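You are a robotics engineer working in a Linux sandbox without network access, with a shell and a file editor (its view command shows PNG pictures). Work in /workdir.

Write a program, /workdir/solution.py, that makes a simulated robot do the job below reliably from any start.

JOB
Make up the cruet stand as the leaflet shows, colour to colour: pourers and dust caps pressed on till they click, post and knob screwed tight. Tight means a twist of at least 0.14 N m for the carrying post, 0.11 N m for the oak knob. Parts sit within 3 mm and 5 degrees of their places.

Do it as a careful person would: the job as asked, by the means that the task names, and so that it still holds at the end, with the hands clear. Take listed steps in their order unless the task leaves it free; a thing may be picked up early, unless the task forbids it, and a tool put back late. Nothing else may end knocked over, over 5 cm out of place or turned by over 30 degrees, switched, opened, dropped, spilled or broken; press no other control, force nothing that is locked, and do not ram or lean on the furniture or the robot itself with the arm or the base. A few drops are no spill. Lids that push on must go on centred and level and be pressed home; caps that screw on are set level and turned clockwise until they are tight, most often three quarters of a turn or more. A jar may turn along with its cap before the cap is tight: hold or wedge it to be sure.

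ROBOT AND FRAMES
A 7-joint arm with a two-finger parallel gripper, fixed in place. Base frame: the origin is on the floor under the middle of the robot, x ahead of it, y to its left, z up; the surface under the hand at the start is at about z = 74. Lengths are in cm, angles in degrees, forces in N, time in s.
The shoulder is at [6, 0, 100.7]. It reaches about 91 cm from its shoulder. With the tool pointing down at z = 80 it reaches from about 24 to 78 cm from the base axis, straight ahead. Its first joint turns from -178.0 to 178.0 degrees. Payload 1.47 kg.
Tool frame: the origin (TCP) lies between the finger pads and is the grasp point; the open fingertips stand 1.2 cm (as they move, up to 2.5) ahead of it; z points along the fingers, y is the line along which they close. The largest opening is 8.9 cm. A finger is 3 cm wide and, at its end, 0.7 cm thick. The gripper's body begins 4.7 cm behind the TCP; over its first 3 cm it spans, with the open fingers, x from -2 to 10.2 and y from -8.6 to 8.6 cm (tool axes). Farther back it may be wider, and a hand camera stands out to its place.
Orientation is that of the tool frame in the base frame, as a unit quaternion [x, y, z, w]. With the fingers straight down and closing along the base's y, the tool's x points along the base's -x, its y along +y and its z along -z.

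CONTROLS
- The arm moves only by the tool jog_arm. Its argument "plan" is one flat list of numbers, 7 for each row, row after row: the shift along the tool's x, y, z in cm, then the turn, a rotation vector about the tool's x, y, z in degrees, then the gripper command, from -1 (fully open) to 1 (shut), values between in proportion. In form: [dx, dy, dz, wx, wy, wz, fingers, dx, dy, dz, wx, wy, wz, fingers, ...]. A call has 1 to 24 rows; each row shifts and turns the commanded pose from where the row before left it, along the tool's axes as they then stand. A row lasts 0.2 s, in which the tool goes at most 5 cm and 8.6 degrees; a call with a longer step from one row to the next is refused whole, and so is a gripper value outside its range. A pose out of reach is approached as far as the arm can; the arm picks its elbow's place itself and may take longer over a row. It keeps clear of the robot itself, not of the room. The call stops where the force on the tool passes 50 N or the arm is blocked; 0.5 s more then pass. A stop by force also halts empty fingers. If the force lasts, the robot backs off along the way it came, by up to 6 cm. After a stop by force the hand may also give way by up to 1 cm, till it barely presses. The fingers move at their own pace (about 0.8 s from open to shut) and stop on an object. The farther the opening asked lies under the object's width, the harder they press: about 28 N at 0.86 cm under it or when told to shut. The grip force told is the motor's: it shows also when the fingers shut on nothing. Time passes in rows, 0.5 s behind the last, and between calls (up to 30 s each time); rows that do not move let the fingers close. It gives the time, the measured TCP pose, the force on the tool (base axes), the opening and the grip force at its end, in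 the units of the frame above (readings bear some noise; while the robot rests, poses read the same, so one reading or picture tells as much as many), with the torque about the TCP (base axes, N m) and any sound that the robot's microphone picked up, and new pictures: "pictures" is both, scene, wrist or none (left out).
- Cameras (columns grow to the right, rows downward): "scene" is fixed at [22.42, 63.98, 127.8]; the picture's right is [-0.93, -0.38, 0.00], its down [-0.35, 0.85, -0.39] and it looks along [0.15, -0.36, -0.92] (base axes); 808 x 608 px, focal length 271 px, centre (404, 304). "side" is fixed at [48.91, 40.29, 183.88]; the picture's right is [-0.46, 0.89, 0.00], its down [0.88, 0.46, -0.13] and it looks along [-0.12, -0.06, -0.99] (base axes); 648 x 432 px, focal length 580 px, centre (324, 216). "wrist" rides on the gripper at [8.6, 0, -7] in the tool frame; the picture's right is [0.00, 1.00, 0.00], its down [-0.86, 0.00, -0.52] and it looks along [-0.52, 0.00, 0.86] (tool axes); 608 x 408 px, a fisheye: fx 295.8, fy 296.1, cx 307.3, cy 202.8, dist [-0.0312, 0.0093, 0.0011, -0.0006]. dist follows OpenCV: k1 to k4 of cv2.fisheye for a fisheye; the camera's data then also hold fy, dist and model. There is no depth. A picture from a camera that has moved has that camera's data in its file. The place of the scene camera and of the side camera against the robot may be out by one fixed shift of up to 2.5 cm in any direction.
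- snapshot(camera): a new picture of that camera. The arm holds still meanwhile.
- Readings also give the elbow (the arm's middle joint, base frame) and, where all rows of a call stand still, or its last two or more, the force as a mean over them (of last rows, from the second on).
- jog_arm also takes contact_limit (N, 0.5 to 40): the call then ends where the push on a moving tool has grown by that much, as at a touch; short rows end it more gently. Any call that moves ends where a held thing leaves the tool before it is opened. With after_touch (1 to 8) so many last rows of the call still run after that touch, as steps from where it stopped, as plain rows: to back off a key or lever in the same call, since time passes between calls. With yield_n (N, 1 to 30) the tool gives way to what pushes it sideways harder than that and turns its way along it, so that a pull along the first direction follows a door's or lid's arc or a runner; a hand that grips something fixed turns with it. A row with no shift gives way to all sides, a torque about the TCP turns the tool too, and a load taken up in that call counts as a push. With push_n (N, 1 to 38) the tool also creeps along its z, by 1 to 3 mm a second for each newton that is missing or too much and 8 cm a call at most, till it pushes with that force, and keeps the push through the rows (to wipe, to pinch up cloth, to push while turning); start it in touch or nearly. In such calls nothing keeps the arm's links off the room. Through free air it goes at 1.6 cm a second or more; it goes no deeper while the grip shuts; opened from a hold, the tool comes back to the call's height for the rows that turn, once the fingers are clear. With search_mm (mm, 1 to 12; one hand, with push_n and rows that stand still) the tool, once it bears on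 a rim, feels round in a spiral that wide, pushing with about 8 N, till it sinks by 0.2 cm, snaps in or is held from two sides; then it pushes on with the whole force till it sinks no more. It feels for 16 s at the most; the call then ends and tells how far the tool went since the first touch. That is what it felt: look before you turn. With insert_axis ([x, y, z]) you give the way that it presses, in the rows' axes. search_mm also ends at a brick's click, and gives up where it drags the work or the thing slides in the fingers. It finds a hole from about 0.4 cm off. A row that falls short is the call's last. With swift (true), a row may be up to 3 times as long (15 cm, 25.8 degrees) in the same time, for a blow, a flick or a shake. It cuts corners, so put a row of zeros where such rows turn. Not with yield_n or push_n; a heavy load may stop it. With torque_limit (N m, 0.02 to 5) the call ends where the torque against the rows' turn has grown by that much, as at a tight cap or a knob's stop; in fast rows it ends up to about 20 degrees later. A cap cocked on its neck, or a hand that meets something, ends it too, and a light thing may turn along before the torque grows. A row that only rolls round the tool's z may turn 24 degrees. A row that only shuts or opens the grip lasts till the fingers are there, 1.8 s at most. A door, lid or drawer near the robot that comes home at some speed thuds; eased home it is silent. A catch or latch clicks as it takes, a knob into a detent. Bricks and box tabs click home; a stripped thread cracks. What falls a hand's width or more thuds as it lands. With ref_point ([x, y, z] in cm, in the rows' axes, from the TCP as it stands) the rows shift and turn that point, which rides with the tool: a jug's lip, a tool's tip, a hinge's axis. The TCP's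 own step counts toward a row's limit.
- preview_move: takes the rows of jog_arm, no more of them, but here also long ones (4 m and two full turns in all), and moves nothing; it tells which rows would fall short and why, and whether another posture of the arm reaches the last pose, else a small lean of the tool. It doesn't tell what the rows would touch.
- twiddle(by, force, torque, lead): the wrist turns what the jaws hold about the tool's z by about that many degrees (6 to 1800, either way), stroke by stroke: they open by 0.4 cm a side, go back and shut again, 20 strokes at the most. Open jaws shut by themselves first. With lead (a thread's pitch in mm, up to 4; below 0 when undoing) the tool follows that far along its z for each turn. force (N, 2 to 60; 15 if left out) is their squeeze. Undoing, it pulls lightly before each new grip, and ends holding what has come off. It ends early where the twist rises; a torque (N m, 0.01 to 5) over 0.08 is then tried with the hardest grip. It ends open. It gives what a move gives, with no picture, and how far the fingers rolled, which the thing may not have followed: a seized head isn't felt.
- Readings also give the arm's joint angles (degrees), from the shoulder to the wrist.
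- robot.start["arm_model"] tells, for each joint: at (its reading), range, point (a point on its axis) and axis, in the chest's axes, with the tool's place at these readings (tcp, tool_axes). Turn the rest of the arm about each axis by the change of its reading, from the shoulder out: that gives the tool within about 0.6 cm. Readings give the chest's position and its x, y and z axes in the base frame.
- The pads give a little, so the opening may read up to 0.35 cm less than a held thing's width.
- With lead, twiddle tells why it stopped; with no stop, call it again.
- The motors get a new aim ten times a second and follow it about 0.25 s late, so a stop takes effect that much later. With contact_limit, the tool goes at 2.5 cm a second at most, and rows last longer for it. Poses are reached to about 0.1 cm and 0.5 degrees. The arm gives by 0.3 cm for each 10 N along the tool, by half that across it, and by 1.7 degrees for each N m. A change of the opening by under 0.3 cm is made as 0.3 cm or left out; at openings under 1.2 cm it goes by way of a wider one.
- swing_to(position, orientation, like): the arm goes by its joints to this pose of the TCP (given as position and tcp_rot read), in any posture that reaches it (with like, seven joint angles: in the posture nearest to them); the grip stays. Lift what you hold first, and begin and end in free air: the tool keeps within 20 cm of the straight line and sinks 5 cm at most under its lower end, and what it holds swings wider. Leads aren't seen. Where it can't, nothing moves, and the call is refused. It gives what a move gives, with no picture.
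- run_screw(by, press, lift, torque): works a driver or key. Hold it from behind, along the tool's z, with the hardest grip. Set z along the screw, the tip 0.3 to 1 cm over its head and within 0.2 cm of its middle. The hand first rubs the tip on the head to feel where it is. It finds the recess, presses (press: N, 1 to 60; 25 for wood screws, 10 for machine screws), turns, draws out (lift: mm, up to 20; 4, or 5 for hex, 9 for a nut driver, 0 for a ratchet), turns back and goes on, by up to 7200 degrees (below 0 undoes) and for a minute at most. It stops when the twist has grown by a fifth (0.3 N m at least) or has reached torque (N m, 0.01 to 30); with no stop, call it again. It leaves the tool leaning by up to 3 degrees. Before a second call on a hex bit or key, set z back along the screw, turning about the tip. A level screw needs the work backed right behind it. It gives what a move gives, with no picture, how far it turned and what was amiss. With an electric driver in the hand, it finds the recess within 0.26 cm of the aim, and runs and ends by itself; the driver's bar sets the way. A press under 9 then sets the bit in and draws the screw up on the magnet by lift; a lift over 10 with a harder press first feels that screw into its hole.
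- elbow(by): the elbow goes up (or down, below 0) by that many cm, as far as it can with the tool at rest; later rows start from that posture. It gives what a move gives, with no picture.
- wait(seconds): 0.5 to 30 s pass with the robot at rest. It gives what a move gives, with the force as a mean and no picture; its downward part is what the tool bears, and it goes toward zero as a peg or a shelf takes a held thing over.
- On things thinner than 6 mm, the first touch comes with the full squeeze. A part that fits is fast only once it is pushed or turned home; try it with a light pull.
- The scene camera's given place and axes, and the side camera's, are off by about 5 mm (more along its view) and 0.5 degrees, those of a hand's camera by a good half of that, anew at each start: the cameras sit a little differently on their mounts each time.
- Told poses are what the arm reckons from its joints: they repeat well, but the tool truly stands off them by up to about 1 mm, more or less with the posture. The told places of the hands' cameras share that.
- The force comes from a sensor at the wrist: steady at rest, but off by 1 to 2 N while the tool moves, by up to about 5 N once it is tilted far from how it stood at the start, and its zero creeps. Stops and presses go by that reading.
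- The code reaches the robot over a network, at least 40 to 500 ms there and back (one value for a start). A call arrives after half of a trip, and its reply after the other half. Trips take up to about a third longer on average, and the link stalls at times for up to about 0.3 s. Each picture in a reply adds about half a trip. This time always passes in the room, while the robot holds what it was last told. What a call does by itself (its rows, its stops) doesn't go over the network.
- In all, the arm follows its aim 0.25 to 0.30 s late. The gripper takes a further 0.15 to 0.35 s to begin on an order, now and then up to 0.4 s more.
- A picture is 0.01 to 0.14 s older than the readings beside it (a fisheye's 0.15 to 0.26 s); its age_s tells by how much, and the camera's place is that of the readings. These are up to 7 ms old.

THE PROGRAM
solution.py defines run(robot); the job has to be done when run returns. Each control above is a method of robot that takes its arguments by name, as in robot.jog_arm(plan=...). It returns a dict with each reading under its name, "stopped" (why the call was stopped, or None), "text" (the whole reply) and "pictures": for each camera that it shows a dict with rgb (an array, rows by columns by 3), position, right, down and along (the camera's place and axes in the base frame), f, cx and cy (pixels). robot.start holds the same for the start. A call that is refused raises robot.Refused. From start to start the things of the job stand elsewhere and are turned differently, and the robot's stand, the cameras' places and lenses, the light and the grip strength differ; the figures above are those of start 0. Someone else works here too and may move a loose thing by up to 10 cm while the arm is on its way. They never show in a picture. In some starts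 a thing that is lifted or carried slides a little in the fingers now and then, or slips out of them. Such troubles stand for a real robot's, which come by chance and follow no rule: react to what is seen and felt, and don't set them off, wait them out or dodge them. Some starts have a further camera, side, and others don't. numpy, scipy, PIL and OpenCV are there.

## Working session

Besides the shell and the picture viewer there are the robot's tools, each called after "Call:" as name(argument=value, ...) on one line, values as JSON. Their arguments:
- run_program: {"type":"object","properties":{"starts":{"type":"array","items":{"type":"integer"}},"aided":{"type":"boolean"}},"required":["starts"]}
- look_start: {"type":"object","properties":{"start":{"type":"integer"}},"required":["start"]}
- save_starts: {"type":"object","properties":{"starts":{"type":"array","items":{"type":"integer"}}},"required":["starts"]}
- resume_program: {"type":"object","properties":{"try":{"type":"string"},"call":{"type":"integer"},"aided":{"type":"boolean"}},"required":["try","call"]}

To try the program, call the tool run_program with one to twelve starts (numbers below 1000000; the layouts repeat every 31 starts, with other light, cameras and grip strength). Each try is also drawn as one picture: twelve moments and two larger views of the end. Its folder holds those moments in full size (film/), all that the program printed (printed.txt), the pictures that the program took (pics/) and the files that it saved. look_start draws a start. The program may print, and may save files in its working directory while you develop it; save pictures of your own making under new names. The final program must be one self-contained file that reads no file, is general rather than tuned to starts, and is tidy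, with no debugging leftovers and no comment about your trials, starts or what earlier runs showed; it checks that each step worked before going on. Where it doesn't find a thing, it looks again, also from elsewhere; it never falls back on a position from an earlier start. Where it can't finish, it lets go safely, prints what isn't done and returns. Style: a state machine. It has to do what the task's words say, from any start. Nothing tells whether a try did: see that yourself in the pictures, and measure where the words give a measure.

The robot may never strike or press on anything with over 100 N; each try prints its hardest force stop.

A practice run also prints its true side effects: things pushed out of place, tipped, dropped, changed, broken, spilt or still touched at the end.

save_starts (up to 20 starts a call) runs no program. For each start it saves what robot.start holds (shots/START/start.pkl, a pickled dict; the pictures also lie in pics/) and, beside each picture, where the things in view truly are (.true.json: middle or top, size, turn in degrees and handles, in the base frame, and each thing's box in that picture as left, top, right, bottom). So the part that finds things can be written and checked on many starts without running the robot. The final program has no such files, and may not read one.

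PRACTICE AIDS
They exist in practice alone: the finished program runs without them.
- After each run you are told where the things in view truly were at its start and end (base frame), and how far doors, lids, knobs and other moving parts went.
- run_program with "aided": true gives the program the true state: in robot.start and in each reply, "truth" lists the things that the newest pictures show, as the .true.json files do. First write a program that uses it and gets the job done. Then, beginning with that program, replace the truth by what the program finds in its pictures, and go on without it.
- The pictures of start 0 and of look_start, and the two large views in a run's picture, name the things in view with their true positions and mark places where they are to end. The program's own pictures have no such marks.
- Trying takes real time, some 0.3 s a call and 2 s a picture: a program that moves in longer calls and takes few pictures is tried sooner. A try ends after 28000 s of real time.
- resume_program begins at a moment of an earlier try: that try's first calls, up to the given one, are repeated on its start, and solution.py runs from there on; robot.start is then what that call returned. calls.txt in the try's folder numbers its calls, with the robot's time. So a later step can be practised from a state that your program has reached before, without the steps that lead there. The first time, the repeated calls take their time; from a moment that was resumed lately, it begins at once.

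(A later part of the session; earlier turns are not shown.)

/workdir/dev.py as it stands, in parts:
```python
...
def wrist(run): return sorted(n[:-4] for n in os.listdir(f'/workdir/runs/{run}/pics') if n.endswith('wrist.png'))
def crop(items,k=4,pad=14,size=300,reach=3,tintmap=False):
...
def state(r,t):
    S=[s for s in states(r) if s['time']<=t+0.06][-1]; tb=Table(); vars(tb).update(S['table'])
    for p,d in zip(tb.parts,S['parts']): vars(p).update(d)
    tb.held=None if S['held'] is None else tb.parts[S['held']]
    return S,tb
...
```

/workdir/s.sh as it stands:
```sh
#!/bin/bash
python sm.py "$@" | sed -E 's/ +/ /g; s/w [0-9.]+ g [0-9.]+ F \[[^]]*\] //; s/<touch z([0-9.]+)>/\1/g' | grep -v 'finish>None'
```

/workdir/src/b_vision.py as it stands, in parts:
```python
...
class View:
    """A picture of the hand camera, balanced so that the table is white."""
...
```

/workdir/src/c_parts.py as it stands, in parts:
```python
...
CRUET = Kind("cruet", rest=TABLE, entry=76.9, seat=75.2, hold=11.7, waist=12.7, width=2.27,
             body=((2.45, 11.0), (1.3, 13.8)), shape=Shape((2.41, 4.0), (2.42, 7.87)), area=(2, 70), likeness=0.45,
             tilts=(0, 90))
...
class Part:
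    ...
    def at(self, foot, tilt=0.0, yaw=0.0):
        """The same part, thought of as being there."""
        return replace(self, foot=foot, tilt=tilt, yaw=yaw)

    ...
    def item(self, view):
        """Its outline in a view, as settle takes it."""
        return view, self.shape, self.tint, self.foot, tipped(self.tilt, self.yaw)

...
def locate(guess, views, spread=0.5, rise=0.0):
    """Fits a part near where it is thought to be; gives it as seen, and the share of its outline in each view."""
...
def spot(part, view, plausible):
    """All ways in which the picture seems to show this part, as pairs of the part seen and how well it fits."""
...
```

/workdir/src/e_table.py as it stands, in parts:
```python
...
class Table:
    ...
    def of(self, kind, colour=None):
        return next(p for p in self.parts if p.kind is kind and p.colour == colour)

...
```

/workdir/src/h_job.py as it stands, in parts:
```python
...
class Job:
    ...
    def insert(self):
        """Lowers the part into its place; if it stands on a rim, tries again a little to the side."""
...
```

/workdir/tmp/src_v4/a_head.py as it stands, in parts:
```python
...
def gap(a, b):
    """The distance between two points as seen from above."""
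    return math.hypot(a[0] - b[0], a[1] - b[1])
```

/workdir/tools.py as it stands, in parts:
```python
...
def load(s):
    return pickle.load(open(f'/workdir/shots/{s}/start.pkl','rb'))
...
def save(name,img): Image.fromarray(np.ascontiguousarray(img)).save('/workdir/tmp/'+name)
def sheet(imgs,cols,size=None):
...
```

Call:
run_program(starts=[13,14,15,17,18,19,20,21], aided=true)

```text
start 13: the program ran to its end; ended at 473 s after 122 calls; force stops 0; side effects: none; picture: runs/046_start13/film.png
truly, at the start (base frame, cm): marble cruet base middle [4.1, 60.8, 76.1], turned -5.0 degrees; olive oil cruet middle [-16.2, 59.7, 80.9], turned -32.0 degrees; cork drip collar middle [23.7, 33.1, 74.5], turned 107.0 degrees; sunflower oil cruet middle [11.9, 41.4, 80.9], turned 135.0 degrees; cork drip collar middle [26.4, 46.4, 74.5], turned -172.0 degrees; wine vinegar cruet middle [-11.8, 48.7, 80.9], turned 87.0 degrees; cork drip collar middle [28.8, 55.0, 74.5], turned 73.0 degrees; rice vinegar cruet middle [-23.3, 45.4, 80.9], turned 19.0 degrees; cork drip collar middle [35.1, 41.7, 74.5], turned -154.0 degrees; carrying post middle [37.3, 62.5, 84.7], turned -90.0 degrees; green pourer middle [23.0, 62.5, 79.0], turned 0.0 degrees; green dust cap middle [-5.0, 48.4, 74.9], turned -63.0 degrees; yellow pourer middle [32.0, 62.5, 79.0], turned 0.0 degrees; yellow dust cap middle [19.7, 49.0, 74.9], turned 175.0 degrees; red pourer middle [18.5, 62.5, 79.0], turned 0.0 degrees; red dust cap middle [28.7, 69.2, 74.9], turned -86.0 degrees
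truly, at the end (base frame, cm): marble cruet base middle [4.1, 60.8, 76.1], turned -5.0 degrees; olive oil cruet middle [-0.2, 65.8, 82.1], turned -70.0 degrees; cork drip collar middle [23.7, 33.1, 74.5], turned 107.0 degrees; sunflower oil cruet middle [9.2, 65.1, 82.1], turned 121.0 degrees; cork drip collar middle [26.4, 46.4, 74.5], turned -172.0 degrees; wine vinegar cruet middle [-11.8, 48.7, 80.9], turned 87.0 degrees; cork drip collar middle [28.8, 55.0, 74.5], turned 73.0 degrees; rice vinegar cruet middle [-23.3, 45.4, 80.9], turned 19.0 degrees; cork drip collar middle [35.1, 41.7, 74.5], turned -154.0 degrees; carrying post middle [4.1, 60.8, 87.0], turned 91.0 degrees; green pourer middle [23.0, 62.5, 79.0], turned 0.0 degrees; green dust cap middle [-5.0, 48.4, 74.9], turned -63.0 degrees; yellow pourer middle [32.0, 62.5, 79.0], turned 0.0 degrees; yellow dust cap middle [19.7, 49.0, 74.9], turned 175.0 degrees; red pourer middle [18.5, 62.5, 79.0], turned 0.0 degrees; red dust cap middle [28.7, 69.2, 74.9], turned -86.0 degrees
Not done: cruet (blue)
Not done: cruet (red)
Not done: collar (blue)
Not done: collar (red)
Not done: collar (yellow)
Not done: collar (green)
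Not done: pourer (blue)
Not done: pourer (red)
Not done: pourer (yellow)
Not done: pourer (green)
Not done: cap (blue)
Not done: cap (red)
Not done: cap (yellow)
Not done: cap (green)
Not done: knob

start 14: the program ran to its end; ended at 578 s after 165 calls; force stops 0; side effects: none; picture: runs/046_start14/film.png
truly, at the start (base frame, cm): marble cruet base middle [2.4, 50.8, 76.1], turned -2.0 degrees; olive oil cruet middle [-33.6, 45.0, 80.9], turned -62.0 degrees; cork drip collar middle [3.0, 69.5, 74.5], turned 175.0 degrees; sunflower oil cruet middle [-13.8, 43.1, 80.9], turned 62.0 degrees; cork drip collar middle [24.2, 43.9, 74.5], turned 133.0 degrees; wine vinegar cruet middle [-22.5, 37.1, 80.9], turned -54.0 degrees; cork drip collar middle [44.5, 48.8, 74.5], turned -60.0 degrees; rice vinegar cruet middle [-40.2, 54.7, 80.9], turned -134.0 degrees; cork drip collar middle [25.2, 69.3, 74.5], turned 90.0 degrees; carrying post middle [35.4, 62.4, 84.7], turned -91.0 degrees; green pourer middle [21.2, 62.7, 79.0], turned -1.0 degrees; green dust cap middle [48.2, 63.5, 74.9], turned -129.0 degrees; yellow pourer middle [30.1, 62.5, 79.0], turned -1.0 degrees; yellow dust cap middle [36.2, 39.9, 74.9], turned -66.0 degrees; red pourer middle [16.7, 62.8, 79.0], turned -1.0 degrees; red dust cap middle [-1.1, 64.4, 74.9], turned 17.0 degrees
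truly, at the end (base frame, cm): marble cruet base middle [2.4, 50.8, 76.1], turned -2.0 degrees; olive oil cruet middle [-2.0, 55.6, 82.1], turned 88.0 degrees; cork drip collar middle [3.0, 69.5, 74.5], turned 175.0 degrees; sunflower oil cruet middle [7.3, 55.3, 82.1], turned 17.0 degrees; cork drip collar middle [24.2, 43.9, 74.5], turned 133.0 degrees; wine vinegar cruet middle [-2.5, 46.2, 82.1], turned -101.0 degrees; cork drip collar middle [44.5, 48.8, 74.5], turned -60.0 degrees; rice vinegar cruet middle [6.8, 45.9, 82.1], turned -174.0 degrees; cork drip collar middle [25.2, 69.3, 74.5], turned 90.0 degrees; carrying post middle [2.4, 50.8, 87.0], turned -79.0 degrees; green pourer middle [21.2, 62.7, 79.0], turned -1.0 degrees; green dust cap middle [48.2, 63.5, 74.9], turned -129.0 degrees; yellow pourer middle [30.1, 62.5, 79.0], turned -1.0 degrees; yellow dust cap middle [36.2, 39.9, 74.9], turned -66.0 degrees; red pourer middle [16.7, 62.8, 79.0], turned -1.0 degrees; red dust cap middle [-1.1, 64.4, 74.9], turned 17.0 degrees
Not done: collar (blue)
Not done: collar (red)
Not done: collar (yellow)
Not done: collar (green)
Not done: pourer (blue)
Not done: pourer (red)
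Not done: pourer (yellow)
Not done: pourer (green)
Not done: cap (blue)
Not done: cap (red)
Not done: cap (yellow)
Not done: cap (green)
Not done: knob

start 15: the program ran to its end; ended at 364 s after 79 calls; force stops 0; side effects: none; picture: runs/046_start15/film.png
truly, at the start (base frame, cm): marble cruet base middle [24.1, 51.1, 76.1], turned -46.0 degrees; olive oil cruet middle [40.8, 55.4, 80.9], turned 110.0 degrees; cork drip collar middle [51.3, 13.5, 74.5], turned 62.0 degrees; sunflower oil cruet middle [4.9, 57.4, 80.9], turned -115.0 degrees; cork drip collar middle [46.9, 24.2, 74.5], turned -122.0 degrees; wine vinegar cruet middle [19.1, 73.1, 80.9], turned 126.0 degrees; cork drip collar middle [20.5, 35.5, 74.5], turned -6.0 degrees; rice vinegar cruet middle [5.6, 42.6, 80.9], turned 164.0 degrees; cork drip collar middle [69.0, 50.6, 74.5], turned -178.0 degrees; carrying post middle [56.4, 32.0, 84.7], turned -135.0 degrees; green pourer middle [46.3, 42.1, 79.0], turned -45.0 degrees; green dust cap middle [29.6, 21.3, 74.9], turned -66.0 degrees; yellow pourer middle [52.7, 35.7, 79.0], turned -45.0 degrees; yellow dust cap middle [26.2, 33.4, 74.9], turned -95.0 degrees; red pourer middle [43.1, 45.3, 79.0], turned -45.0 degrees; red dust cap middle [31.1, 33.0, 74.9], turned -145.0 degrees
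truly, at the end (base frame, cm): marble cruet base middle [24.1, 51.1, 76.1], turned -46.0 degrees; olive oil cruet middle [24.1, 57.7, 82.1], turned -170.0 degrees; cork drip collar middle [51.3, 13.5, 74.5], turned 62.0 degrees; sunflower oil cruet middle [4.9, 57.4, 80.9], turned -115.0 degrees; cork drip collar middle [46.9, 24.2, 74.5], turned -122.0 degrees; wine vinegar cruet middle [19.1, 73.1, 80.9], turned 126.0 degrees; cork drip collar middle [20.5, 35.5, 74.5], turned -6.0 degrees; rice vinegar cruet middle [5.6, 42.6, 80.9], turned 164.0 degrees; cork drip collar middle [69.0, 50.6, 74.5], turned -178.0 degrees; carrying post middle [24.1, 51.1, 87.0], turned -87.0 degrees; green pourer middle [46.3, 42.1, 79.0], turned -45.0 degrees; green dust cap middle [29.6, 21.3, 74.9], turned -66.0 degrees; yellow pourer middle [52.7, 35.7, 79.0], turned -45.0 degrees; yellow dust cap middle [26.2, 33.4, 74.9], turned -95.0 degrees; red pourer middle [43.1, 45.3, 79.0], turned -45.0 degrees; red dust cap middle [31.1, 33.0, 74.9], turned -145.0 degrees
Not done: cruet (blue)
Not done: cruet (red)
Not done: cruet (yellow)
Not done: collar (blue)
Not done: collar (red)
Not done: collar (yellow)
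Not done: collar (green)
Not done: pourer (blue)
Not done: pourer (red)
Not done: pourer (yellow)
Not done: pourer (green)
Not done: cap (blue)
Not done: cap (red)
Not done: cap (yellow)
Not done: cap (green)
Not done: knob

start 17: the program ran to its end; ended at 527 s after 147 calls; force stops 0; side effects: none; picture: runs/046_start17/film.png
truly, at the start (base frame, cm): marble cruet base middle [5.7, 55.7, 76.1], turned -104.0 degrees; olive oil cruet middle [-30.1, 61.0, 80.9], turned 118.0 degrees; cork drip collar middle [12.5, 40.7, 74.5], turned -124.0 degrees; sunflower oil cruet middle [-19.2, 40.9, 80.9], turned 7.0 degrees; cork drip collar middle [30.1, 46.2, 74.5], turned -172.0 degrees; wine vinegar cruet middle [-34.9, 47.9, 80.9], turned -139.0 degrees; cork drip collar middle [37.2, 45.3, 74.5], turned 40.0 degrees; rice vinegar cruet middle [-17.5, 52.0, 80.9], turned -103.0 degrees; cork drip collar middle [32.6, 35.5, 74.5], turned 120.0 degrees; carrying post middle [43.6, 63.8, 84.7], turned -87.0 degrees; green pourer middle [29.4, 63.0, 79.0], turned 3.0 degrees; green dust cap middle [33.9, 53.4, 74.9], turned 7.0 degrees; yellow pourer middle [38.4, 63.5, 79.0], turned 3.0 degrees; yellow dust cap middle [19.2, 61.0, 74.9], turned 155.0 degrees; red pourer middle [24.9, 62.8, 79.0], turned 3.0 degrees; red dust cap middle [46.5, 43.8, 74.9], turned -67.0 degrees
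truly, at the end (base frame, cm): marble cruet base middle [5.7, 55.7, 76.1], turned -104.0 degrees; olive oil cruet middle [11.5, 59.0, 82.1], turned 111.0 degrees; cork drip collar middle [12.5, 40.7, 74.5], turned -124.0 degrees; sunflower oil cruet middle [9.1, 49.9, 82.1], turned -28.0 degrees; cork drip collar middle [35.7, 38.9, 74.5], turned -128.0 degrees; wine vinegar cruet middle [2.3, 61.3, 82.1], turned 62.0 degrees; cork drip collar middle [37.2, 45.3, 74.5], turned 40.0 degrees; rice vinegar cruet middle [-0.1, 52.2, 82.1], turned -150.0 degrees; cork drip collar middle [32.6, 35.5, 74.5], turned 120.0 degrees; carrying post middle [5.7, 55.7, 87.0], turned -65.0 degrees; green pourer middle [29.4, 63.0, 79.0], turned 3.0 degrees; green dust cap middle [33.9, 53.4, 74.9], turned 7.0 degrees; yellow pourer middle [38.4, 63.5, 79.0], turned 3.0 degrees; yellow dust cap middle [19.2, 61.0, 74.9], turned 155.0 degrees; red pourer middle [24.9, 62.8, 79.0], turned 4.0 degrees; red dust cap middle [46.5, 43.8, 74.9], turned -67.0 degrees
Not done: collar (blue)
Not done: collar (red)
Not done: collar (yellow)
Not done: collar (green)
Not done: pourer (blue)
Not done: pourer (red)
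Not done: pourer (yellow)
Not done: pourer (green)
Not done: cap (blue)
Not done: cap (red)
Not done: cap (yellow)
Not done: cap (green)
Not done: knob

start 18: the program ran to its end; ended at 494 s after 134 calls; force stops 0; side effects: none; picture: runs/046_start18/film.png
truly, at the start (base frame, cm): marble cruet base middle [3.1, 48.2, 76.1], turned -13.0 degrees; olive oil cruet middle [-20.2, 31.5, 80.9], turned -96.0 degrees; cork drip collar middle [42.7, 46.2, 74.5], turned 2.0 degrees; sunflower oil cruet middle [-14.2, 43.8, 80.9], turned 103.0 degrees; cork drip collar middle [4.0, 30.5, 74.5], turned 141.0 degrees; wine vinegar cruet middle [-13.9, 52.4, 80.9], turned 98.0 degrees; cork drip collar middle [22.4, 31.8, 74.5], turned -17.0 degrees; rice vinegar cruet middle [-21.5, 58.7, 80.9], turned 114.0 degrees; cork drip collar middle [22.5, 43.4, 74.5], turned 23.0 degrees; carrying post middle [41.3, 56.3, 84.7], turned -100.0 degrees; green pourer middle [27.2, 58.7, 79.0], turned -10.0 degrees; green dust cap middle [14.1, 34.0, 74.9], turned 154.0 degrees; yellow pourer middle [36.1, 57.2, 79.0], turned -10.0 degrees; yellow dust cap middle [38.7, 28.4, 74.9], turned 84.0 degrees; red pourer middle [22.8, 59.5, 79.0], turned -10.0 degrees; red dust cap middle [16.5, 42.1, 74.9], turned -174.0 degrees
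truly, at the end (base frame, cm): marble cruet base middle [3.1, 48.2, 76.1], turned -13.0 degrees; olive oil cruet middle [-0.4, 53.9, 82.1], turned -129.0 degrees; cork drip collar middle [42.7, 46.2, 74.5], turned 2.0 degrees; sunflower oil cruet middle [8.8, 51.7, 82.1], turned 46.0 degrees; cork drip collar middle [4.0, 30.5, 74.5], turned 141.0 degrees; wine vinegar cruet middle [-2.6, 44.7, 82.1], turned 57.0 degrees; cork drip collar middle [22.4, 31.8, 74.5], turned -17.0 degrees; rice vinegar cruet middle [6.5, 42.5, 82.1], turned 88.0 degrees; cork drip collar middle [22.5, 43.4, 74.5], turned 23.0 degrees; carrying post middle [3.1, 48.2, 87.0], turned -61.0 degrees; green pourer middle [27.2, 58.7, 79.0], turned -10.0 degrees; green dust cap middle [14.1, 34.0, 74.9], turned 154.0 degrees; yellow pourer middle [36.1, 57.2, 79.0], turned -10.0 degrees; yellow dust cap middle [38.7, 28.4, 74.9], turned 84.0 degrees; red pourer middle [22.8, 59.5, 79.0], turned -10.0 degrees; red dust cap middle [16.5, 42.1, 74.9], turned -174.0 degrees
Not done: collar (blue)
Not done: collar (red)
Not done: collar (yellow)
Not done: collar (green)
Not done: pourer (blue)
Not done: pourer (red)
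Not done: pourer (yellow)
Not done: pourer (green)
Not done: cap (blue)
Not done: cap (red)
Not done: cap (yellow)
Not done: cap (green)
Not done: knob

start 19: the program ran to its end; ended at 605 s after 160 calls; force stops 0; side effects: none; picture: runs/046_start19/film.png
truly, at the start (base frame, cm): marble cruet base middle [49.4, 21.2, 76.1], turned -89.0 degrees; olive oil cruet middle [32.6, 31.4, 80.9], turned -106.0 degrees; cork drip collar middle [44.6, -2.1, 74.5], turned 161.0 degrees; sunflower oil cruet middle [30.8, 17.7, 80.9], turned -146.0 degrees; cork drip collar middle [34.5, 2.3, 74.5], turned 60.0 degrees; wine vinegar cruet middle [52.2, 37.7, 80.9], turned 95.0 degrees; cork drip collar middle [33.2, -20.6, 74.5], turned -86.0 degrees; rice vinegar cruet middle [64.2, 29.8, 80.9], turned -137.0 degrees; cork drip collar middle [52.7, -25.9, 74.5], turned -38.0 degrees; carrying post middle [65.2, -20.0, 84.7], turned -178.0 degrees; green pourer middle [64.6, -5.7, 79.0], turned -88.0 degrees; green dust cap middle [49.7, 5.8, 74.9], turned 144.0 degrees; yellow pourer middle [64.9, -14.7, 79.0], turned -88.0 degrees; yellow dust cap middle [61.7, -29.1, 74.9], turned 30.0 degrees; red pourer middle [64.4, -1.2, 79.0], turned -88.0 degrees; red dust cap middle [38.6, -9.5, 74.9], turned -4.0 degrees
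truly, at the end (base frame, cm): marble cruet base middle [49.4, 21.1, 76.1], turned -89.0 degrees; olive oil cruet middle [54.2, 25.9, 82.1], turned -154.0 degrees; cork drip collar middle [44.6, -2.1, 74.5], turned 161.0 degrees; sunflower oil cruet middle [54.0, 16.5, 82.1], turned 168.0 degrees; cork drip collar middle [34.5, 2.3, 74.5], turned 60.0 degrees; wine vinegar cruet middle [44.6, 25.8, 82.1], turned 50.0 degrees; cork drip collar middle [33.2, -20.6, 74.5], turned -86.0 degrees; rice vinegar cruet middle [44.7, 16.4, 82.1], turned -151.0 degrees; cork drip collar middle [52.7, -25.9, 74.5], turned -38.0 degrees; carrying post middle [49.4, 21.1, 87.0], turned -151.0 degrees; green pourer middle [64.6, -5.7, 79.0], turned -88.0 degrees; green dust cap middle [49.7, 5.8, 74.9], turned 144.0 degrees; yellow pourer middle [64.9, -14.7, 79.0], turned -88.0 degrees; yellow dust cap middle [61.7, -29.1, 74.9], turned 30.0 degrees; red pourer middle [64.4, -1.2, 79.0], turned -88.0 degrees; red dust cap middle [38.6, -9.5, 74.9], turned -4.0 degrees
Not done: collar (blue)
Not done: collar (red)
Not done: collar (yellow)
Not done: collar (green)
Not done: pourer (blue)
Not done: pourer (red)
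Not done: pourer (yellow)
Not done: pourer (green)
Not done: cap (blue)
Not done: cap (red)
Not done: cap (yellow)
Not done: cap (green)
Not done: knob

start 20: the program ran to its end; ended at 513 s after 138 calls; force stops 0; side effects: none; picture: runs/046_start20/film.png
truly, at the start (base frame, cm): marble cruet base middle [29.3, 40.8, 76.1], turned 30.0 degrees; olive oil cruet middle [34.6, 59.5, 80.9], turned -98.0 degrees; cork drip collar middle [59.0, 1.7, 74.5], turned -89.0 degrees; sunflower oil cruet middle [10.6, 37.9, 80.9], turned -42.0 degrees; cork drip collar middle [52.5, 12.3, 74.5], turned -105.0 degrees; wine vinegar cruet middle [11.6, 57.8, 80.9], turned -66.0 degrees; cork drip collar middle [42.6, 31.2, 74.5], turned 134.0 degrees; rice vinegar cruet middle [9.6, 70.9, 80.9], turned 131.0 degrees; cork drip collar middle [39.7, 12.5, 74.5], turned 54.0 degrees; carrying post middle [69.4, 21.3, 84.7], turned -133.0 degrees; green pourer middle [58.9, 31.0, 79.0], turned -43.0 degrees; green dust cap middle [30.5, 21.0, 74.9], turned 7.0 degrees; yellow pourer middle [65.5, 24.9, 79.0], turned -43.0 degrees; yellow dust cap middle [62.3, 19.1, 74.9], turned -118.0 degrees; red pourer middle [55.6, 34.1, 79.0], turned -43.0 degrees; red dust cap middle [51.0, 21.7, 74.9], turned 51.0 degrees
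truly, at the end (base frame, cm): marble cruet base middle [29.3, 40.8, 76.1], turned 30.0 degrees; olive oil cruet middle [34.6, 59.5, 80.9], turned -98.0 degrees; cork drip collar middle [59.0, 1.7, 74.5], turned -89.0 degrees; sunflower oil cruet middle [31.0, 47.3, 82.1], turned -19.0 degrees; cork drip collar middle [52.5, 12.3, 74.5], turned -105.0 degrees; wine vinegar cruet middle [11.6, 57.8, 80.9], turned -66.0 degrees; cork drip collar middle [42.6, 31.2, 74.5], turned 134.0 degrees; rice vinegar cruet middle [9.6, 70.9, 80.9], turned 131.0 degrees; cork drip collar middle [39.7, 12.5, 74.5], turned 54.0 degrees; carrying post middle [29.3, 40.8, 87.0], turned 96.0 degrees; green pourer middle [58.9, 31.0, 79.0], turned -43.0 degrees; green dust cap middle [30.5, 21.0, 74.9], turned 7.0 degrees; yellow pourer middle [65.5, 24.9, 79.0], turned -43.0 degrees; yellow dust cap middle [62.3, 19.1, 74.9], turned -118.0 degrees; red pourer middle [55.6, 34.1, 79.0], turned -43.0 degrees; red dust cap middle [51.0, 21.7, 74.9], turned 51.0 degrees
Not done: cruet (blue)
Not done: cruet (red)
Not done: cruet (green)
Not done: collar (blue)
Not done: collar (red)
Not done: collar (yellow)
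Not done: collar (green)
Not done: pourer (blue)
Not done: pourer (red)
Not done: pourer (yellow)
Not done: pourer (green)
Not done: cap (blue)
Not done: cap (red)
Not done: cap (yellow)
Not done: cap (green)
Not done: knob

start 21: the program ran to its end; ended at 801 s after 263 calls; force stops 0; side effects: none; picture: runs/046_start21/film.png
truly, at the start (base frame, cm): marble cruet base middle [3.9, 56.5, 76.1], turned -5.0 degrees; olive oil cruet middle [-16.7, 67.2, 80.9], turned 133.0 degrees; cork drip collar middle [34.4, 36.6, 74.5], turned 167.0 degrees; sunflower oil cruet middle [-13.0, 34.5, 80.9], turned 77.0 degrees; cork drip collar middle [28.0, 45.0, 74.5], turned 14.0 degrees; wine vinegar cruet middle [-4.5, 36.3, 80.9], turned 105.0 degrees; cork drip collar middle [18.8, 48.6, 74.5], turned -12.0 degrees; rice vinegar cruet middle [-13.0, 42.8, 80.9], turned 34.0 degrees; cork drip collar middle [15.6, 41.2, 74.5], turned 100.0 degrees; carrying post middle [42.8, 62.5, 84.7], turned -90.0 degrees; green pourer middle [28.5, 62.7, 79.0], turned 0.0 degrees; green dust cap middle [19.8, 56.2, 74.9], turned 116.0 degrees; yellow pourer middle [37.5, 62.6, 79.0], turned 0.0 degrees; yellow dust cap middle [56.5, 52.5, 74.9], turned -88.0 degrees; red pourer middle [24.0, 62.7, 79.0], turned 0.0 degrees; red dust cap middle [32.3, 76.4, 74.9], turned -93.0 degrees
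truly, at the end (base frame, cm): marble cruet base middle [3.9, 56.5, 76.1], turned -5.0 degrees; olive oil cruet middle [-16.4, 67.6, 80.9], turned 137.0 degrees; cork drip collar middle [34.4, 36.6, 74.5], turned 167.0 degrees; sunflower oil cruet middle [47.1, 47.5, 76.4], turned 7.0 degrees; cork drip collar middle [28.0, 45.0, 74.5], turned 14.0 degrees; wine vinegar cruet middle [-1.2, 52.2, 82.1], turned 76.0 degrees; cork drip collar middle [18.8, 48.6, 74.5], turned -12.0 degrees; rice vinegar cruet middle [8.2, 51.3, 82.1], turned 8.0 degrees; cork drip collar middle [15.6, 41.2, 74.5], turned 100.0 degrees; carrying post middle [3.9, 56.5, 87.0], turned 109.0 degrees; green pourer middle [28.5, 62.7, 79.0], turned 0.0 degrees; green dust cap middle [17.4, 54.5, 74.9], turned 102.0 degrees; yellow pourer middle [37.5, 62.6, 79.0], turned -1.0 degrees; yellow dust cap middle [56.5, 52.5, 74.9], turned -88.0 degrees; red pourer middle [24.0, 62.7, 79.0], turned 0.0 degrees; red dust cap middle [32.3, 76.4, 74.9], turned -93.0 degrees
Stopping: cruet (green): too many goes to find it
Not done: cruet (yellow)
Not done: cruet (green)
Not done: collar (blue)
Not done: collar (red)
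Not done: collar (yellow)
Not done: collar (green)
Not done: pourer (blue)
Not done: pourer (red)
Not done: pourer (yellow)
Not done: pourer (green)
Not done: cap (blue)
Not done: cap (red)
Not done: cap (yellow)
Not done: cap (green)
Not done: knob
```

```bash
cd /workdir && cat sm.py; ./s.sh 046_start21 . | cut -c1-260 | head -90
```

```text
"""sm.py PREFIX [pattern] : the unusual lines of the logs"""
import sys,glob,re
USUAL={'survey>choose','approach>take','take>carry','carry>insert','insert>check','insert>press','insert>screw','press>check','screw>check','check>choose','choose>finish'}
for d in sorted(glob.glob(f'/workdir/runs/{sys.argv[1]}*')):
    L=open(d+'/log.txt').read().splitlines(); g=[float(x) for l in L for x in re.findall(r' g ([\d.]+)',l)]
    print('==',d.split('/')[-1],'grip',g and g[0],open(d+'/printed.txt').read().strip().replace('\n','; ')[:200])
    for l in L:
        w=l.split()
        if len(sys.argv)>2:
            if re.search(sys.argv[2],l): print(l[:330])
        elif '!!' in l or w[1] not in USUAL or l.count('<touch')>1 or (w[1][:6]=='survey' and 'missing []' not in l): print(l[:330])
== 046_start21 grip 28.0 Stopping: cruet (green): too many goes to find it; Not done: cruet (yellow); Not done: cruet (green); Not done: collar (blue); Not done: collar (red); Not done: collar (yellow); Not done: collar (gree
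t48.4 survey>choose None q3 -64 n15 cpu25 fix [-0.07 0.13 0. -0.39 0.25 -0.13] base [ 3.85 56.63 -5.02] missing []
t69.3 approach>take post q3 -7 n3 cpu1 pitch 12.0 twist 0 cost 3.9 foot [42.69 62.71 74.5 ] err [ 0.11 -0.21 0. ] tilt 0
t76.0 take>carry post q3 -9 n3 cpu0 foot [42.7 62.65 77.74] err [-0.01 -0.16 -0.04] tilt 0
t0 FORCED-DROP post [20.78 56.69 80.22]
t90.1 slipped>inspect post q3 -0 n7 cpu0 foot [20.73 56.64 74. ] err [-5.63 7.06 -9.3 ] tilt 88 !!
t105.0 inspect>choose post q3 -20 n4 cpu16 foot [21.16 55.49 74.65] T87.5738107686758 Y126 err [-0.05 -0.02 -0.18] tilt 88 <see_post True 4>
t126.8 approach>inspect post q3 15 n2 cpu1 pitch 10.0 twist -40 cost 37.3 foot [21.16 55.49 74.65] T87.5738107686758 Y126 err [-0.05 -0.02 -0.18] tilt 88
t132.3 inspect>take post q3 -0 n2 cpu12 foot [21.52 55.19 74.89] T89.11347500339802 Y126 err [-0.41 0.27 -0.14] tilt 88 !! <see_post True 2>
t153.7 take>carry post q3 15 n4 cpu0 foot [21.44 55.12 76.76] err [-0.26 0.41 -0.11] tilt 88 !!
t153.7 carry>park post q3 15 n0 cpu0 foot [21.44 55.12 76.76] err [-0.26 0.41 -0.11] tilt 88 !!
t165.9 park>inspect post q3 7 n4 cpu1 foot [48.01 27.13 74.58] T88 Y98 err [ 0.06 0.58 -0.04] tilt 88 !! 76.89
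t180.2 inspect>take post q3 -23 n4 cpu19 foot [48.22 27.46 74.9 ] T88.9252395315775 Y99 err [-0.09 0.26 -0.19] tilt 88 <see_post True 4>
t210.7 take>carry post q3 4 n5 cpu0 foot [48.41 27.57 76.79] err [-0.04 0.17 -0.11] tilt 88
t215.3 carry>insert post q3 24 n1 cpu1 foot [16.01 42.84 79.47] err [-0.18 0.15 -0.1 ] tilt 69 aim [0. 0.] tw -40.0 P 69
t315.2 insert>screw post q3 29 n67 cpu1 foot [ 4. 56.44 76.96] err [-0.06 0.04 0.24] tilt 0 96.32 96.23 96.31 96.17 96.32 96.31 96.31 96.09 96.06 96.33 96.31 95.32
t418.8 screw>check post q3 23 n4 cpu0 <rolled 1100.0 z95.97> <the twist at the wrist rose to the torque asked for [3.92, 56.5, 95.87] [-0.9, -0.3, -0.2]> <rolled 314.0 z95.87>
t421.7 check>choose post q3 24 n2 cpu0 err [ 0.04 -0.13 0. ] tilt 0
t430.6 approach>take cruet (yellow) q3 114 n3 cpu1 pitch 0 twist 0 cost 2.7 foot [-13.03 34.58 74. ] err [ 0.03 -0.08 0. ] tilt 0
t437.0 take>carry cruet (yellow) q3 108 n3 cpu0 foot [-13.07 34.61 76. ] err [ 0.07 -0.1 -0. ] tilt 0
t0 FORCED-DROP cruet (yellow) [46.14 57.72 78.01]
t456.4 slipped>inspect cruet (yellow) q3 94 n9 cpu0 foot [46.1 57.69 74. ] err [ 1. -10.19 -4.5 ] tilt 90 !!
t468.3 inspect>choose cruet (yellow) q3 8 n4 cpu2 foot [46.25 54.49 76.45] T90 Y-83 err [ 0.02 -0.14 -0.05] tilt 90
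t478.9 approach>take cruet (red) q3 121 n3 cpu1 pitch 0 twist 0 cost 3.0 foot [-4.5 36.45 74. ] err [-0. -0.15 0. ] tilt 0
t486.0 take>carry cruet (red) q3 115 n4 cpu0 foot [-4.49 36.33 75.97] err [ 0.08 -0.13 0.03] tilt 1
t488.8 carry>insert cruet (red) q3 65 n1 cpu0 foot [-1.27 52.45 78.9 ] err [-0.03 -0.12 0. ] tilt 1 aim [0. 0.] tw 20.0 P -0 <see_held [-0.02 -0.09 -0.03 0.43] [0.84]>
t496.7 insert>check cruet (red) q3 62 n3 cpu0 foot [-1.13 52.23 75.21] err [-0.06 -0.17 -0.01] tilt 0 89.44
t499.6 check>choose cruet (red) q3 65 n2 cpu0 err [-0.01 -0.14 -0. ] tilt 0 <sits [ 0.03 -0.08 0.01] [0.7]>
t503.1 approach>take cruet (blue) q3 89 n1 cpu1 pitch 0 twist -10 cost 3.1 foot [-13.07 42.98 74. ] err [ 0.07 -0.18 0. ] tilt 0
t510.5 take>carry cruet (blue) q3 81 n4 cpu0 foot [-12.96 43.04 75.99] err [ 0.1 -0.2 0.01] tilt 0
t514.7 carry>insert cruet (blue) q3 73 n1 cpu0 foot [ 8.11 51.58 78.83] err [ 0.05 -0.2 -0.03] tilt 1 aim [0. 0.] tw -10.0 P -0 <see_held [-0.04 -0.02 -0.11 0.08] [0.76]>
t521.3 insert>check cruet (blue) q3 69 n2 cpu0 foot [ 8.17 51.51 75.19] err [ 0.05 -0.21 0.01] tilt 0 89.46
t524.5 check>choose cruet (blue) q3 74 n2 cpu0 err [ 0.03 -0.26 -0. ] tilt 0 <sits [ 0.01 -0.06 0.02] [0.76]>
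t528.1 approach>take cruet (green) q3 57 n1 cpu1 pitch 8 twist -20 cost 4.1 foot [-16.67 67.42 74. ] err [-0.03 -0.22 0. ] tilt 0
t535.5 take cruet (green) EXC !! Slipped() [-16.46 67.28 90.48 -19.92 8.2 ] [-0.8, 0.2, -0.5] 1.68
t539.0 slipped>inspect cruet (green) q3 57 n7 cpu0 foot [-16.5 67.46 74. ] err [0.1 0.14 0. ] tilt 0 <!! stopped in row 1: the held thing left the tool; the commanded pose is now the measured one [-16.47, 67.28, 90.46] [-0.6, 0.3, -0.1]>
t545.4 inspect>search cruet (green) q3 42 n2 cpu1 
t564.4 search>inspect cruet (green) q3 -14 n8 cpu3 foot [-16.41 67.75 74. ] err [ 0.01 -0.15 0. ] tilt 0
t580.9 inspect>search cruet (green) q3 52 n4 cpu1 
t600.4 search>inspect cruet (green) q3 1 n8 cpu5 foot [-16.39 67.78 74. ] err [-0.01 -0.18 0. ] tilt 0
t617.5 inspect>search cruet (green) q3 52 n4 cpu1 
t636.6 search>inspect cruet (green) q3 -10 n8 cpu3 foot [-16.4 67.74 74. ] err [-0. -0.14 0. ] tilt 0
t652.9 inspect>search cruet (green) q3 50 n4 cpu1 
t672.3 search>inspect cruet (green) q3 -4 n8 cpu5 foot [-16.42 67.79 74. ] err [ 0.02 -0.19 0. ] tilt 0
t689.1 inspect>search cruet (green) q3 52 n4 cpu1 
t708.4 search>inspect cruet (green) q3 -8 n8 cpu4 foot [-16.41 67.76 74. ] err [ 0.01 -0.16 0. ] tilt 0
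t725.0 inspect>search cruet (green) q3 52 n4 cpu1 
t744.4 search>inspect cruet (green) q3 -1 n8 cpu4 foot [-16.41 67.77 74. ] err [ 0.01 -0.17 0. ] tilt 0
t760.8 inspect>search cruet (green) q3 51 n4 cpu1 
t780.1 search>inspect cruet (green) q3 -10 n8 cpu5 foot [-16.4 67.74 74. ] err [ 0. -0.14 0. ] tilt 0
t798.3 inspect>search cruet (green) q3 50 n4 cpu1 
t798.3 search cruet (green) EXC !! Trouble('cruet (green): too many goes to find it') [-17.13 65.81 97.72 39.96 29.88] [-0.1, 0.2, 0.6] 8.88
```

```bash
cd /workdir && for s in 13 14 15 17 18 19 20; do echo "== $s"; grep -E '!!|park>|FORCED|drag|search' runs/046_start$s/log.txt | sed -E 's/ +/ /g; s/w [0-9.]+ g [0-9.]+ F \[[^]]*\] //; s/<touch z([0-9.]+)>/\1/g' | cut -c1-230 | head -16; done
```

```text
== 13
t0 FORCED-DROP post [ 9.39 59.93 80.2 ]
t93.3 slipped>inspect post q3 2 n7 cpu0 foot [ 9.33 59.97 74. ] err [-9.13 -2.77 -6.7 ] tilt 90 !!
t170.5 take>carry post q3 -2 n4 cpu0 foot [10.72 57.37 80.85] err [-0.32 -0.01 -0.35] tilt 88 !!
t170.5 carry>park post q3 -2 n0 cpu0 foot [10.72 57.37 80.85] err [-0.32 -0.01 -0.35] tilt 88 !!
t181.1 park>inspect post q3 -16 n4 cpu1 foot [47.18 37.25 74.58] T88 Y140 err [-0.34 0.05 -0.04] tilt 88 !! 76.77
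t199.4 inspect>take post q3 -14 n5 cpu17 foot [47.3 37. 74.89] T89.12485998832393 Y140 err [-0.48 0.25 -0.15] tilt 88 !! <see_post True 4>
t229.6 take>carry post q3 12 n5 cpu0 foot [47.36 37.13 76.79] err [-0.38 0.3 -0.08] tilt 88 !!
t233.1 carry>insert post q3 30 n1 cpu1 foot [21.41 54.43 79.62] err [-0.47 0.11 0.1 ] tilt 68 !! aim [0. 0.] tw -70.0 P 69
t253.2 insert>screw post q3 55 n11 cpu0 foot [ 4.37 60.6 77.55] err [-0.1 0.02 0.55] tilt 1 !! 95.98 95.82
t0 FORCED-DROP cruet (green) [ 7.41 51.52 78. ]
t392.6 slipped>inspect cruet (green) q3 129 n8 cpu0 foot [ 7.56 51.39 74. ] err [-1.66 -2.29 0. ] tilt 0 !!
== 14
t0 FORCED-DROP post [ 9.24 52. 80.26]
t89.3 slipped>inspect post q3 6 n7 cpu0 foot [ 9.29 52.01 74. ] err [2.81 0.69 0. ] tilt 0 !!
t0 FORCED-DROP cruet (green) [29.22 53.74 77.94]
t324.2 slipped>inspect cruet (green) q3 93 n9 cpu0 foot [29.19 53.72 74. ] err [ 6.41 -7.72 -4.5 ] tilt 90 !!
t451.1 check>inspect cruet (blue) q3 109 n2 cpu0 err [-0.11 0.03 -0. ] tilt 0 <sits [ 0.09 0.08 -0.03] [0.16] !!>
t527.3 park>inspect cruet (green) q3 -74 n5 cpu0 foot [33.87 49.33 74. ] err [0.03 0.17 0. ] tilt 0 80.77
== 15
t0 FORCED-DROP post [46.28 31.83 79.12]
t88.6 slipped>inspect post q3 -12 n7 cpu0 foot [46.24 31.78 74. ] err [4.16 0.02 0. ] tilt 0 !!
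t0 FORCED-DROP cruet (green) [33.36 42.87 78.07]
t319.4 slipped>inspect cruet (green) q3 6 n8 cpu0 foot [33.43 42.85 74. ] err [ 1.17 -2.15 0. ] tilt 0 !!
== 17
t0 FORCED-DROP post [16.62 56.46 80.24]
t90.4 slipped>inspect post q3 3 n7 cpu0 foot [16.79 56.52 74. ] err [ 2.91 -0.02 0. ] tilt 0 !!
t0 FORCED-DROP cruet (red) [25.81 60.36 78.04]
t326.7 slipped>inspect cruet (red) q3 102 n9 cpu0 foot [25.7 60.31 74. ] err [ -6.4 -13.31 -4.5 ] tilt 90 !!
t472.9 park>inspect cruet (red) q3 -39 n5 cpu0 foot [24.05 48.64 74. ] err [ 0.25 -0.24 0. ] tilt 0 81.14
== 18
t0 FORCED-DROP post [33.71 50.21 80.16]
t85.3 slipped>inspect post q3 -8 n7 cpu0 foot [33.69 50.18 74. ] err [2.91 0.12 0. ] tilt 0 !!
t0 FORCED-DROP cruet (yellow) [32.09 51.16 77.96]
t310.9 slipped>inspect cruet (yellow) q3 106 n8 cpu0 foot [32.16 51.21 74. ] err [ -0.16 -10.21 -4.5 ] tilt 90 !!
t443.2 park>inspect cruet (yellow) q3 -40 n4 cpu0 foot [32.63 44.88 74. ] err [ 0.07 -0.08 0. ] tilt 0 80.92
== 19
t0 FORCED-DROP post [49.64 20.45 80.08]
t96.8 slipped>inspect post q3 4 n8 cpu0 foot [49.38 21.28 76.8 ] err [-4.38 4.62 -9.5 ] tilt 90 !!
t147.2 inspect>take post q3 10 n4 cpu19 foot [50.38 16.75 77.55] T89.43537192650696 Y120 err [-0.25 0.34 -0.15] tilt 90 !! <see_post True 4>
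t178.8 take>carry post q3 17 n5 cpu0 foot [50.26 16.74 80.82] err [-0.16 0.33 -0.54] tilt 87 !!
t178.8 carry>park post q3 17 n0 cpu0 foot [50.26 16.74 80.82] err [-0.16 0.33 -0.54] tilt 87 !!
t189.6 park>inspect post q3 -8 n4 cpu1 foot [ 44.34 -28.06 74.58] T88 Y65 err [ 0.39 0.4 -0.04] tilt 88 !! 77.04
t0 FORCED-DROP cruet (green) [ 57.31 -15.19 77.97]
t386.5 slipped>inspect cruet (green) q3 -8 n8 cpu0 foot [ 57.27 -15.13 74. ] err [-8.77 4.83 -4.5 ] tilt 90 !!
t510.7 park>inspect cruet (green) q3 -48 n4 cpu0 foot [ 51.75 -12. 74. ] err [0.15 0.3 0. ] tilt 0 81.12
t529.6 inspect>search cruet (green) q3 2 n6 cpu2 
t549.8 search>inspect cruet (green) q3 -4 n8 cpu3 foot [ 51.91 -11.76 74. ] err [-0.01 0.06 0. ] tilt 0
== 20
t0 FORCED-DROP post [37.12 35.86 80.2 ]
t108.7 slipped>inspect post q3 2 n7 cpu0 foot [37.11 35.88 74. ] err [-1.01 6.72 -6.7 ] tilt 90 !!
t164.6 inspect>take post q3 11 n4 cpu19 foot [41.87 33.85 77.83] T89.02248356905706 Y126 err [ 0.16 0.45 -0.5 ] tilt 90 !! <see_post True 4>
t200.6 take>carry post q3 32 n7 cpu0 foot [41.93 33.98 81.08] err [-0.03 0.07 -0.5 ] tilt 90 !!
t203.1 carry>insert post q3 42 n1 cpu1 foot [38.17 24.63 79.64] err [-0.15 0.3 -0.42] tilt 70 !! aim [0. 0.] tw -60.0 P 69
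t284.4 insert>screw post q3 18 n45 cpu0 foot [29.49 40.4 77.12] err [-0.2 0.48 0.08] tilt 0 !! 96.4 96.38 96.39 96.39 96.39 96.38 96.38 95.43
t0 FORCED-DROP cruet (yellow) [18.17 70.32 78.1 ]
t426.3 slipped>inspect cruet (yellow) q3 50 n8 cpu0 foot [18.1 70.35 74. ] err [ 1.5 -2.05 0. ] tilt 0 !!
t439.4 inspect>search cruet (yellow) q3 -14 n4 cpu1 
t461.6 search>inspect cruet (yellow) q3 -26 n8 cpu8 foot [19.56 68.36 74. ] err [ 0.04 -0.06 0. ] tilt 0
```

```bash
cd /workdir && cat > tmp/ins.py <<'E'
from dev import *
cv2.setNumThreads(0)
def pics_between(r,t0,t1):
    """wrist pictures taken between two times"""
    out=[]; names=[n for n in wrist(r) if n[:3]!='000']
    L=[l for l in open(f'runs/{r}/calls.txt') if l[0].isdigit()]
    T=[float(l.split()[1]) for l in L if 'wrist' in l]
    assert len(T)==len(names),(len(T),len(names))
    return [n for n,t in zip(names,T) if t0<t<=t1+0.05]
E
head -c 1500 runs/046_start21/calls.txt; ls runs/046_start21/pics | grep png | wc -l; grep -c wrist runs/046_start21/calls.txt
```

```text
1 1.7 s jog_arm
2 5.4 s jog_arm
3 6.4 s swing_to
4 8.4 s jog_arm
5 10.8 s jog_arm
6 12.7 s jog_arm
7 15.3 s jog_arm
8 17.6 s jog_arm
9 19.8 s jog_arm
10 36.8 s jog_arm
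11 37.9 s jog_arm
12 41.4 s jog_arm
13 44.9 s jog_arm
14 48.4 s jog_arm
15 64.5 s jog_arm
16 66.4 s swing_to
17 69.3 s jog_arm
18 73.3 s jog_arm
19 74.8 s jog_arm
20 76.0 s jog_arm
21 80.0 s jog_arm
22 82.3 s jog_arm
23 83.9 s jog_arm
24 85.4 s jog_arm
25 86.6 s jog_arm
26 88.5 s jog_arm
27 90.1 s jog_arm
28 94.7 s jog_arm
29 98.1 s jog_arm
30 101.6 s jog_arm
31 105.0 s jog_arm
32 125.9 s jog_arm
33 126.8 s jog_arm
34 128.8 s jog_arm
35 132.3 s jog_arm
36 147.4 s jog_arm
37 151.2 s jog_arm
38 152.6 s jog_arm
39 153.7 s jog_arm
40 160.1 s jog_arm
41 162.8 s jog_arm
42 164.0 s jog_arm
43 165.9 s jog_arm
44 169.4 s jog_arm
45 173.0 s jog_arm
46 176.6 s jog_arm
47 180.2 s jog_arm
48 203.5 s jog_arm
49 204.6 s jog_arm
50 208.2 s jog_arm
51 209.7 s jog_arm
52 210.7 s jog_arm
53 215.3 s jog_arm
54 219.5 s jog_arm
55 221.1 s jog_arm
56 222.1 s jog_arm
57 223.2 s jog_arm
58 224.2 s jog_arm
59 227.0 s jog_arm
60 228.2 s jog_arm
61 229.5 s jog_arm
62 230.5 s jog_arm
63 233.3 s jog_arm
64 234.6 s jog_arm
65 235.8 s jog_arm
66 236.8 s jog_arm
67 237.9 s jog_arm
68 240.5 s jog_arm
69 241.7 s jog_arm
70 242.9 s jog_arm
71 244.0 s jog_arm
72 245.1 s jog_arm
73 248.1 s jog_arm
74 249.4 s jog_arm
75 250.6 s jog_arm
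76 251.7 s jog_arm
77 252.7 s jog_arm
78 253.8 s jog_arm
79 254.8 s jog_arm
80 257.1 s jog_arm
81 258.4 s jog_arm
896
0
```

```bash
cd /workdir && ls runs/046_start21/pics | head -8; cat runs/046_start21/pics/010_wrist.json | head -c 600; echo; ls runs/046_start21/pics | grep wrist.png | wc -l;  ls runs/046_start21/pics | grep wrist.png | tail -3; cat tools.py | head -40
```

```text
000_scene.json
000_scene.png
000_side.json
000_side.png
000_wrist.json
000_wrist.png
005_wrist.json
005_wrist.png
{"position": [31.73, 32.7, 117.02], "right": [0.7861, -0.6181, -0.0014], "down": [-0.594, -0.756, 0.2753], "along": [-0.1712, -0.2155, -0.9614], "f": 295.8, "cx": 307.3, "cy": 202.8, "fy": 296.1, "dist": [-0.0312, 0.0093, 0.0011, -0.0006], "model": "fisheye", "age_s": 0.254}
94
296_wrist.png
299_wrist.png
300_wrist.png
import pickle, json, glob, numpy as np, cv2
from PIL import Image
def load(s):
    return pickle.load(open(f'/workdir/shots/{s}/start.pkl','rb'))
def truth(s):
    out=[]
    for f in glob.glob(f'/workdir/shots/{s}/pics/*.true.json'):
        for t in json.load(open(f))['things']:
            if not any(t['name']==o['name'] and t['centre']==o['centre'] for o in out): out.append(t)
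    return out
def save(name,img): Image.fromarray(np.ascontiguousarray(img)).save('/workdir/tmp/'+name)
def sheet(imgs,cols,size=None):
    if size is None: size=(max(i.shape[1] for i in imgs),max(i.shape[0] for i in imgs))
    rows=(len(imgs)+cols-1)//cols
    S=np.zeros((rows*size[1],cols*size[0],3),np.uint8)
    for k,i in enumerate(imgs):
        f=min(size[0]/i.shape[1],size[1]/i.shape[0])
        j=cv2.resize(i,(int(i.shape[1]*f),int(i.shape[0]*f)),interpolation=cv2.INTER_AREA if f<1 else cv2.INTER_CUBIC)
        S[(k//cols)*size[1]:(k//cols)*size[1]+j.shape[0],(k%cols)*size[0]:(k%cols)*size[0]+j.shape[1]]=j
    return S
def proj(cam,P):
    P=np.asarray(P,float); d=P-np.asarray(cam['position'])
    x=d@np.asarray(cam['right']); y=d@np.asarray(cam['down']); z=d@np.asarray(cam['along'])
    if cam.get('model')=='fisheye':
        r=np.hypot(x,y); th=np.arctan2(r,z); k=cam['dist']
        td=th*(1+k[0]*th**2+k[1]*th**4+k[2]*th**6+k[3]*th**8); s=td/np.maximum(r,1e-9)
        return np.stack([cam['cx']+cam['f']*x*s,cam['cy']+cam['fy']*y*s],-1)
    z=np.where(z>1e-3,z,1e-3)
    return np.stack([cam['cx']+cam['f']*x/z,cam['cy']+cam['f']*y/z],-1)
def ortho(cam,c,ang,w,h,res,z=74):
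    u,v=np.meshgrid((np.arange(w)-w/2)*res,(h/2-np.arange(h))*res)
    ca,sa=np.cos(ang),np.sin(ang)
    P=np.stack([c[0]+ca*u-sa*v,c[1]+sa*u+ca*v,np.full_like(u,z)],-1)
    q=proj(cam,P).astype(np.float32)
    return cv2.remap(cam['rgb'],q[...,0],q[...,1],cv2.INTER_CUBIC)
def pic(run,name):
    base=f'/workdir/runs/{run}/pics/{name}'
    c=json.load(open(base+'.json')); c['rgb']=np.array(Image.open(base+'.png').convert('RGB'))
    for k in ('position','right','down','along','dist'):
        if k in c: c[k]=np.array(c[k])
```

```bash
cd /workdir && cat > tmp/ins.py <<'E'
from dev import *
cv2.setNumThreads(0)
def close_views(r,point,fix,lo=0,hi=999,R=16):
    """runs of consecutive wrist pictures whose camera is near a point"""
    out=[]
    for n in wrist(r):
        c=json.load(open(f'/workdir/runs/{r}/pics/{n}.json'))
        if lo<=int(n[:3])<=hi and gap(c['position'],point)<R and c['position'][2]<112: out.append(n)
    return out
if __name__=='__main__':
    for r,t,pt in (('046_start21',545,(-16.4,67.7)),('046_start20',439,(19.5,68.4)),('046_start19',529,(51.9,-11.8))):
        S,T=state(r,t); print(r,close_views(r,pt,None,60,R=20))
E
./p tmp/ins.py
```

```text
046_start21 ['070_wrist', '182_wrist', '188_wrist', '189_wrist', '200_wrist', '208_wrist', '209_wrist', '221_wrist', '222_wrist', '234_wrist', '235_wrist', '247_wrist', '248_wrist', '260_wrist', '261_wrist', '273_wrist', '274_wrist', '286_wrist', '287_wrist', '299_wrist', '300_wrist']
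046_start20 ['143_wrist', '144_wrist', '154_wrist', '156_wrist']
046_start19 ['066_wrist', '067_wrist', '068_wrist', '070_wrist', '071_wrist', '109_wrist', '110_wrist', '111_wrist', '113_wrist', '148_wrist', '156_wrist', '159_wrist', '161_wrist', '162_wrist', '163_wrist', '173_wrist', '174_wrist', '175_wrist', '176_wrist']
```

```bash
cd /workdir && cat > tmp/ins2.py <<'E'
import sys; sys.path.insert(0,'/workdir/tmp')
from ins import *
ims=[]
for r,t,col,foot,ns in (('046_start21',545,'green',(-16.4,67.6,74),(188,189,208,209)),('046_start20',439,'yellow',(19.6,68.3,74),(143,144)),('046_start19',529,'green',(51.9,-11.7,74),(161,162,163))):
    S,T=state(r,t); p=T.of(CRUET,col).at(np.array(foot,float))
    for n in ns:
        v=View(pic(r,f'{n:03d}_wrist'),S['arm']['fix']); seen,f=locate(p,[v],0.4)
        sp=spot(p,v,lambda pt,fl:gap(pt,foot)<14)
        print(r,n,(v.origin-foot).round(1),'fit',f.round(2),(seen.foot-foot).round(2),'spot',[(round(s,2),round(gap(q.foot,foot),1),q.tilt) for q,s in sorted(sp,key=lambda x:-x[1])[:3]])
        ims.append(crop([p.item(v)],pad=60))
save('o.png',sheet(ims,5))
E
./p tmp/ins2.py
```

```text
046_start21 188 [17.  -6.8 28.6] fit [0.77] [-0.27 -0.33  0.  ] spot [(np.float64(0.79), 0.4, 0), (np.float64(0.78), 0.4, 0), (np.float64(0.28), 1.8, 0)]
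046_start21 189 [ -1.2 -17.4  27.4] fit [0.] [0. 0. 0.] spot []
046_start21 208 [ 5.2 -3.1 34.2] fit [0.59] [-0.05  0.14  0.  ] spot []
046_start21 209 [ 0.5  1.7 34.1] fit [0.] [0. 0. 0.] spot []Traceback (most recent call last):
  File "/workdir/tmp/ins2.py", line 10, in <module>
    ims.append(crop([p.item(v)],pad=60))
               ~~~~^^^^^^^^^^^^^^^^^^^^
  File "/workdir/dev.py", line 9, in crop
    A=np.vstack(Q); c=(A.max(0)+A.min(0))/2; h=(A.max(0)-A.min(0)).max()/2+pad; k=size/2/h
                       ~~~~~^^^
    return umr_maximum(a, axis, None, out, keepdims, initial, where)
ValueError: zero-size array to reduction operation maximum which has no identity
```

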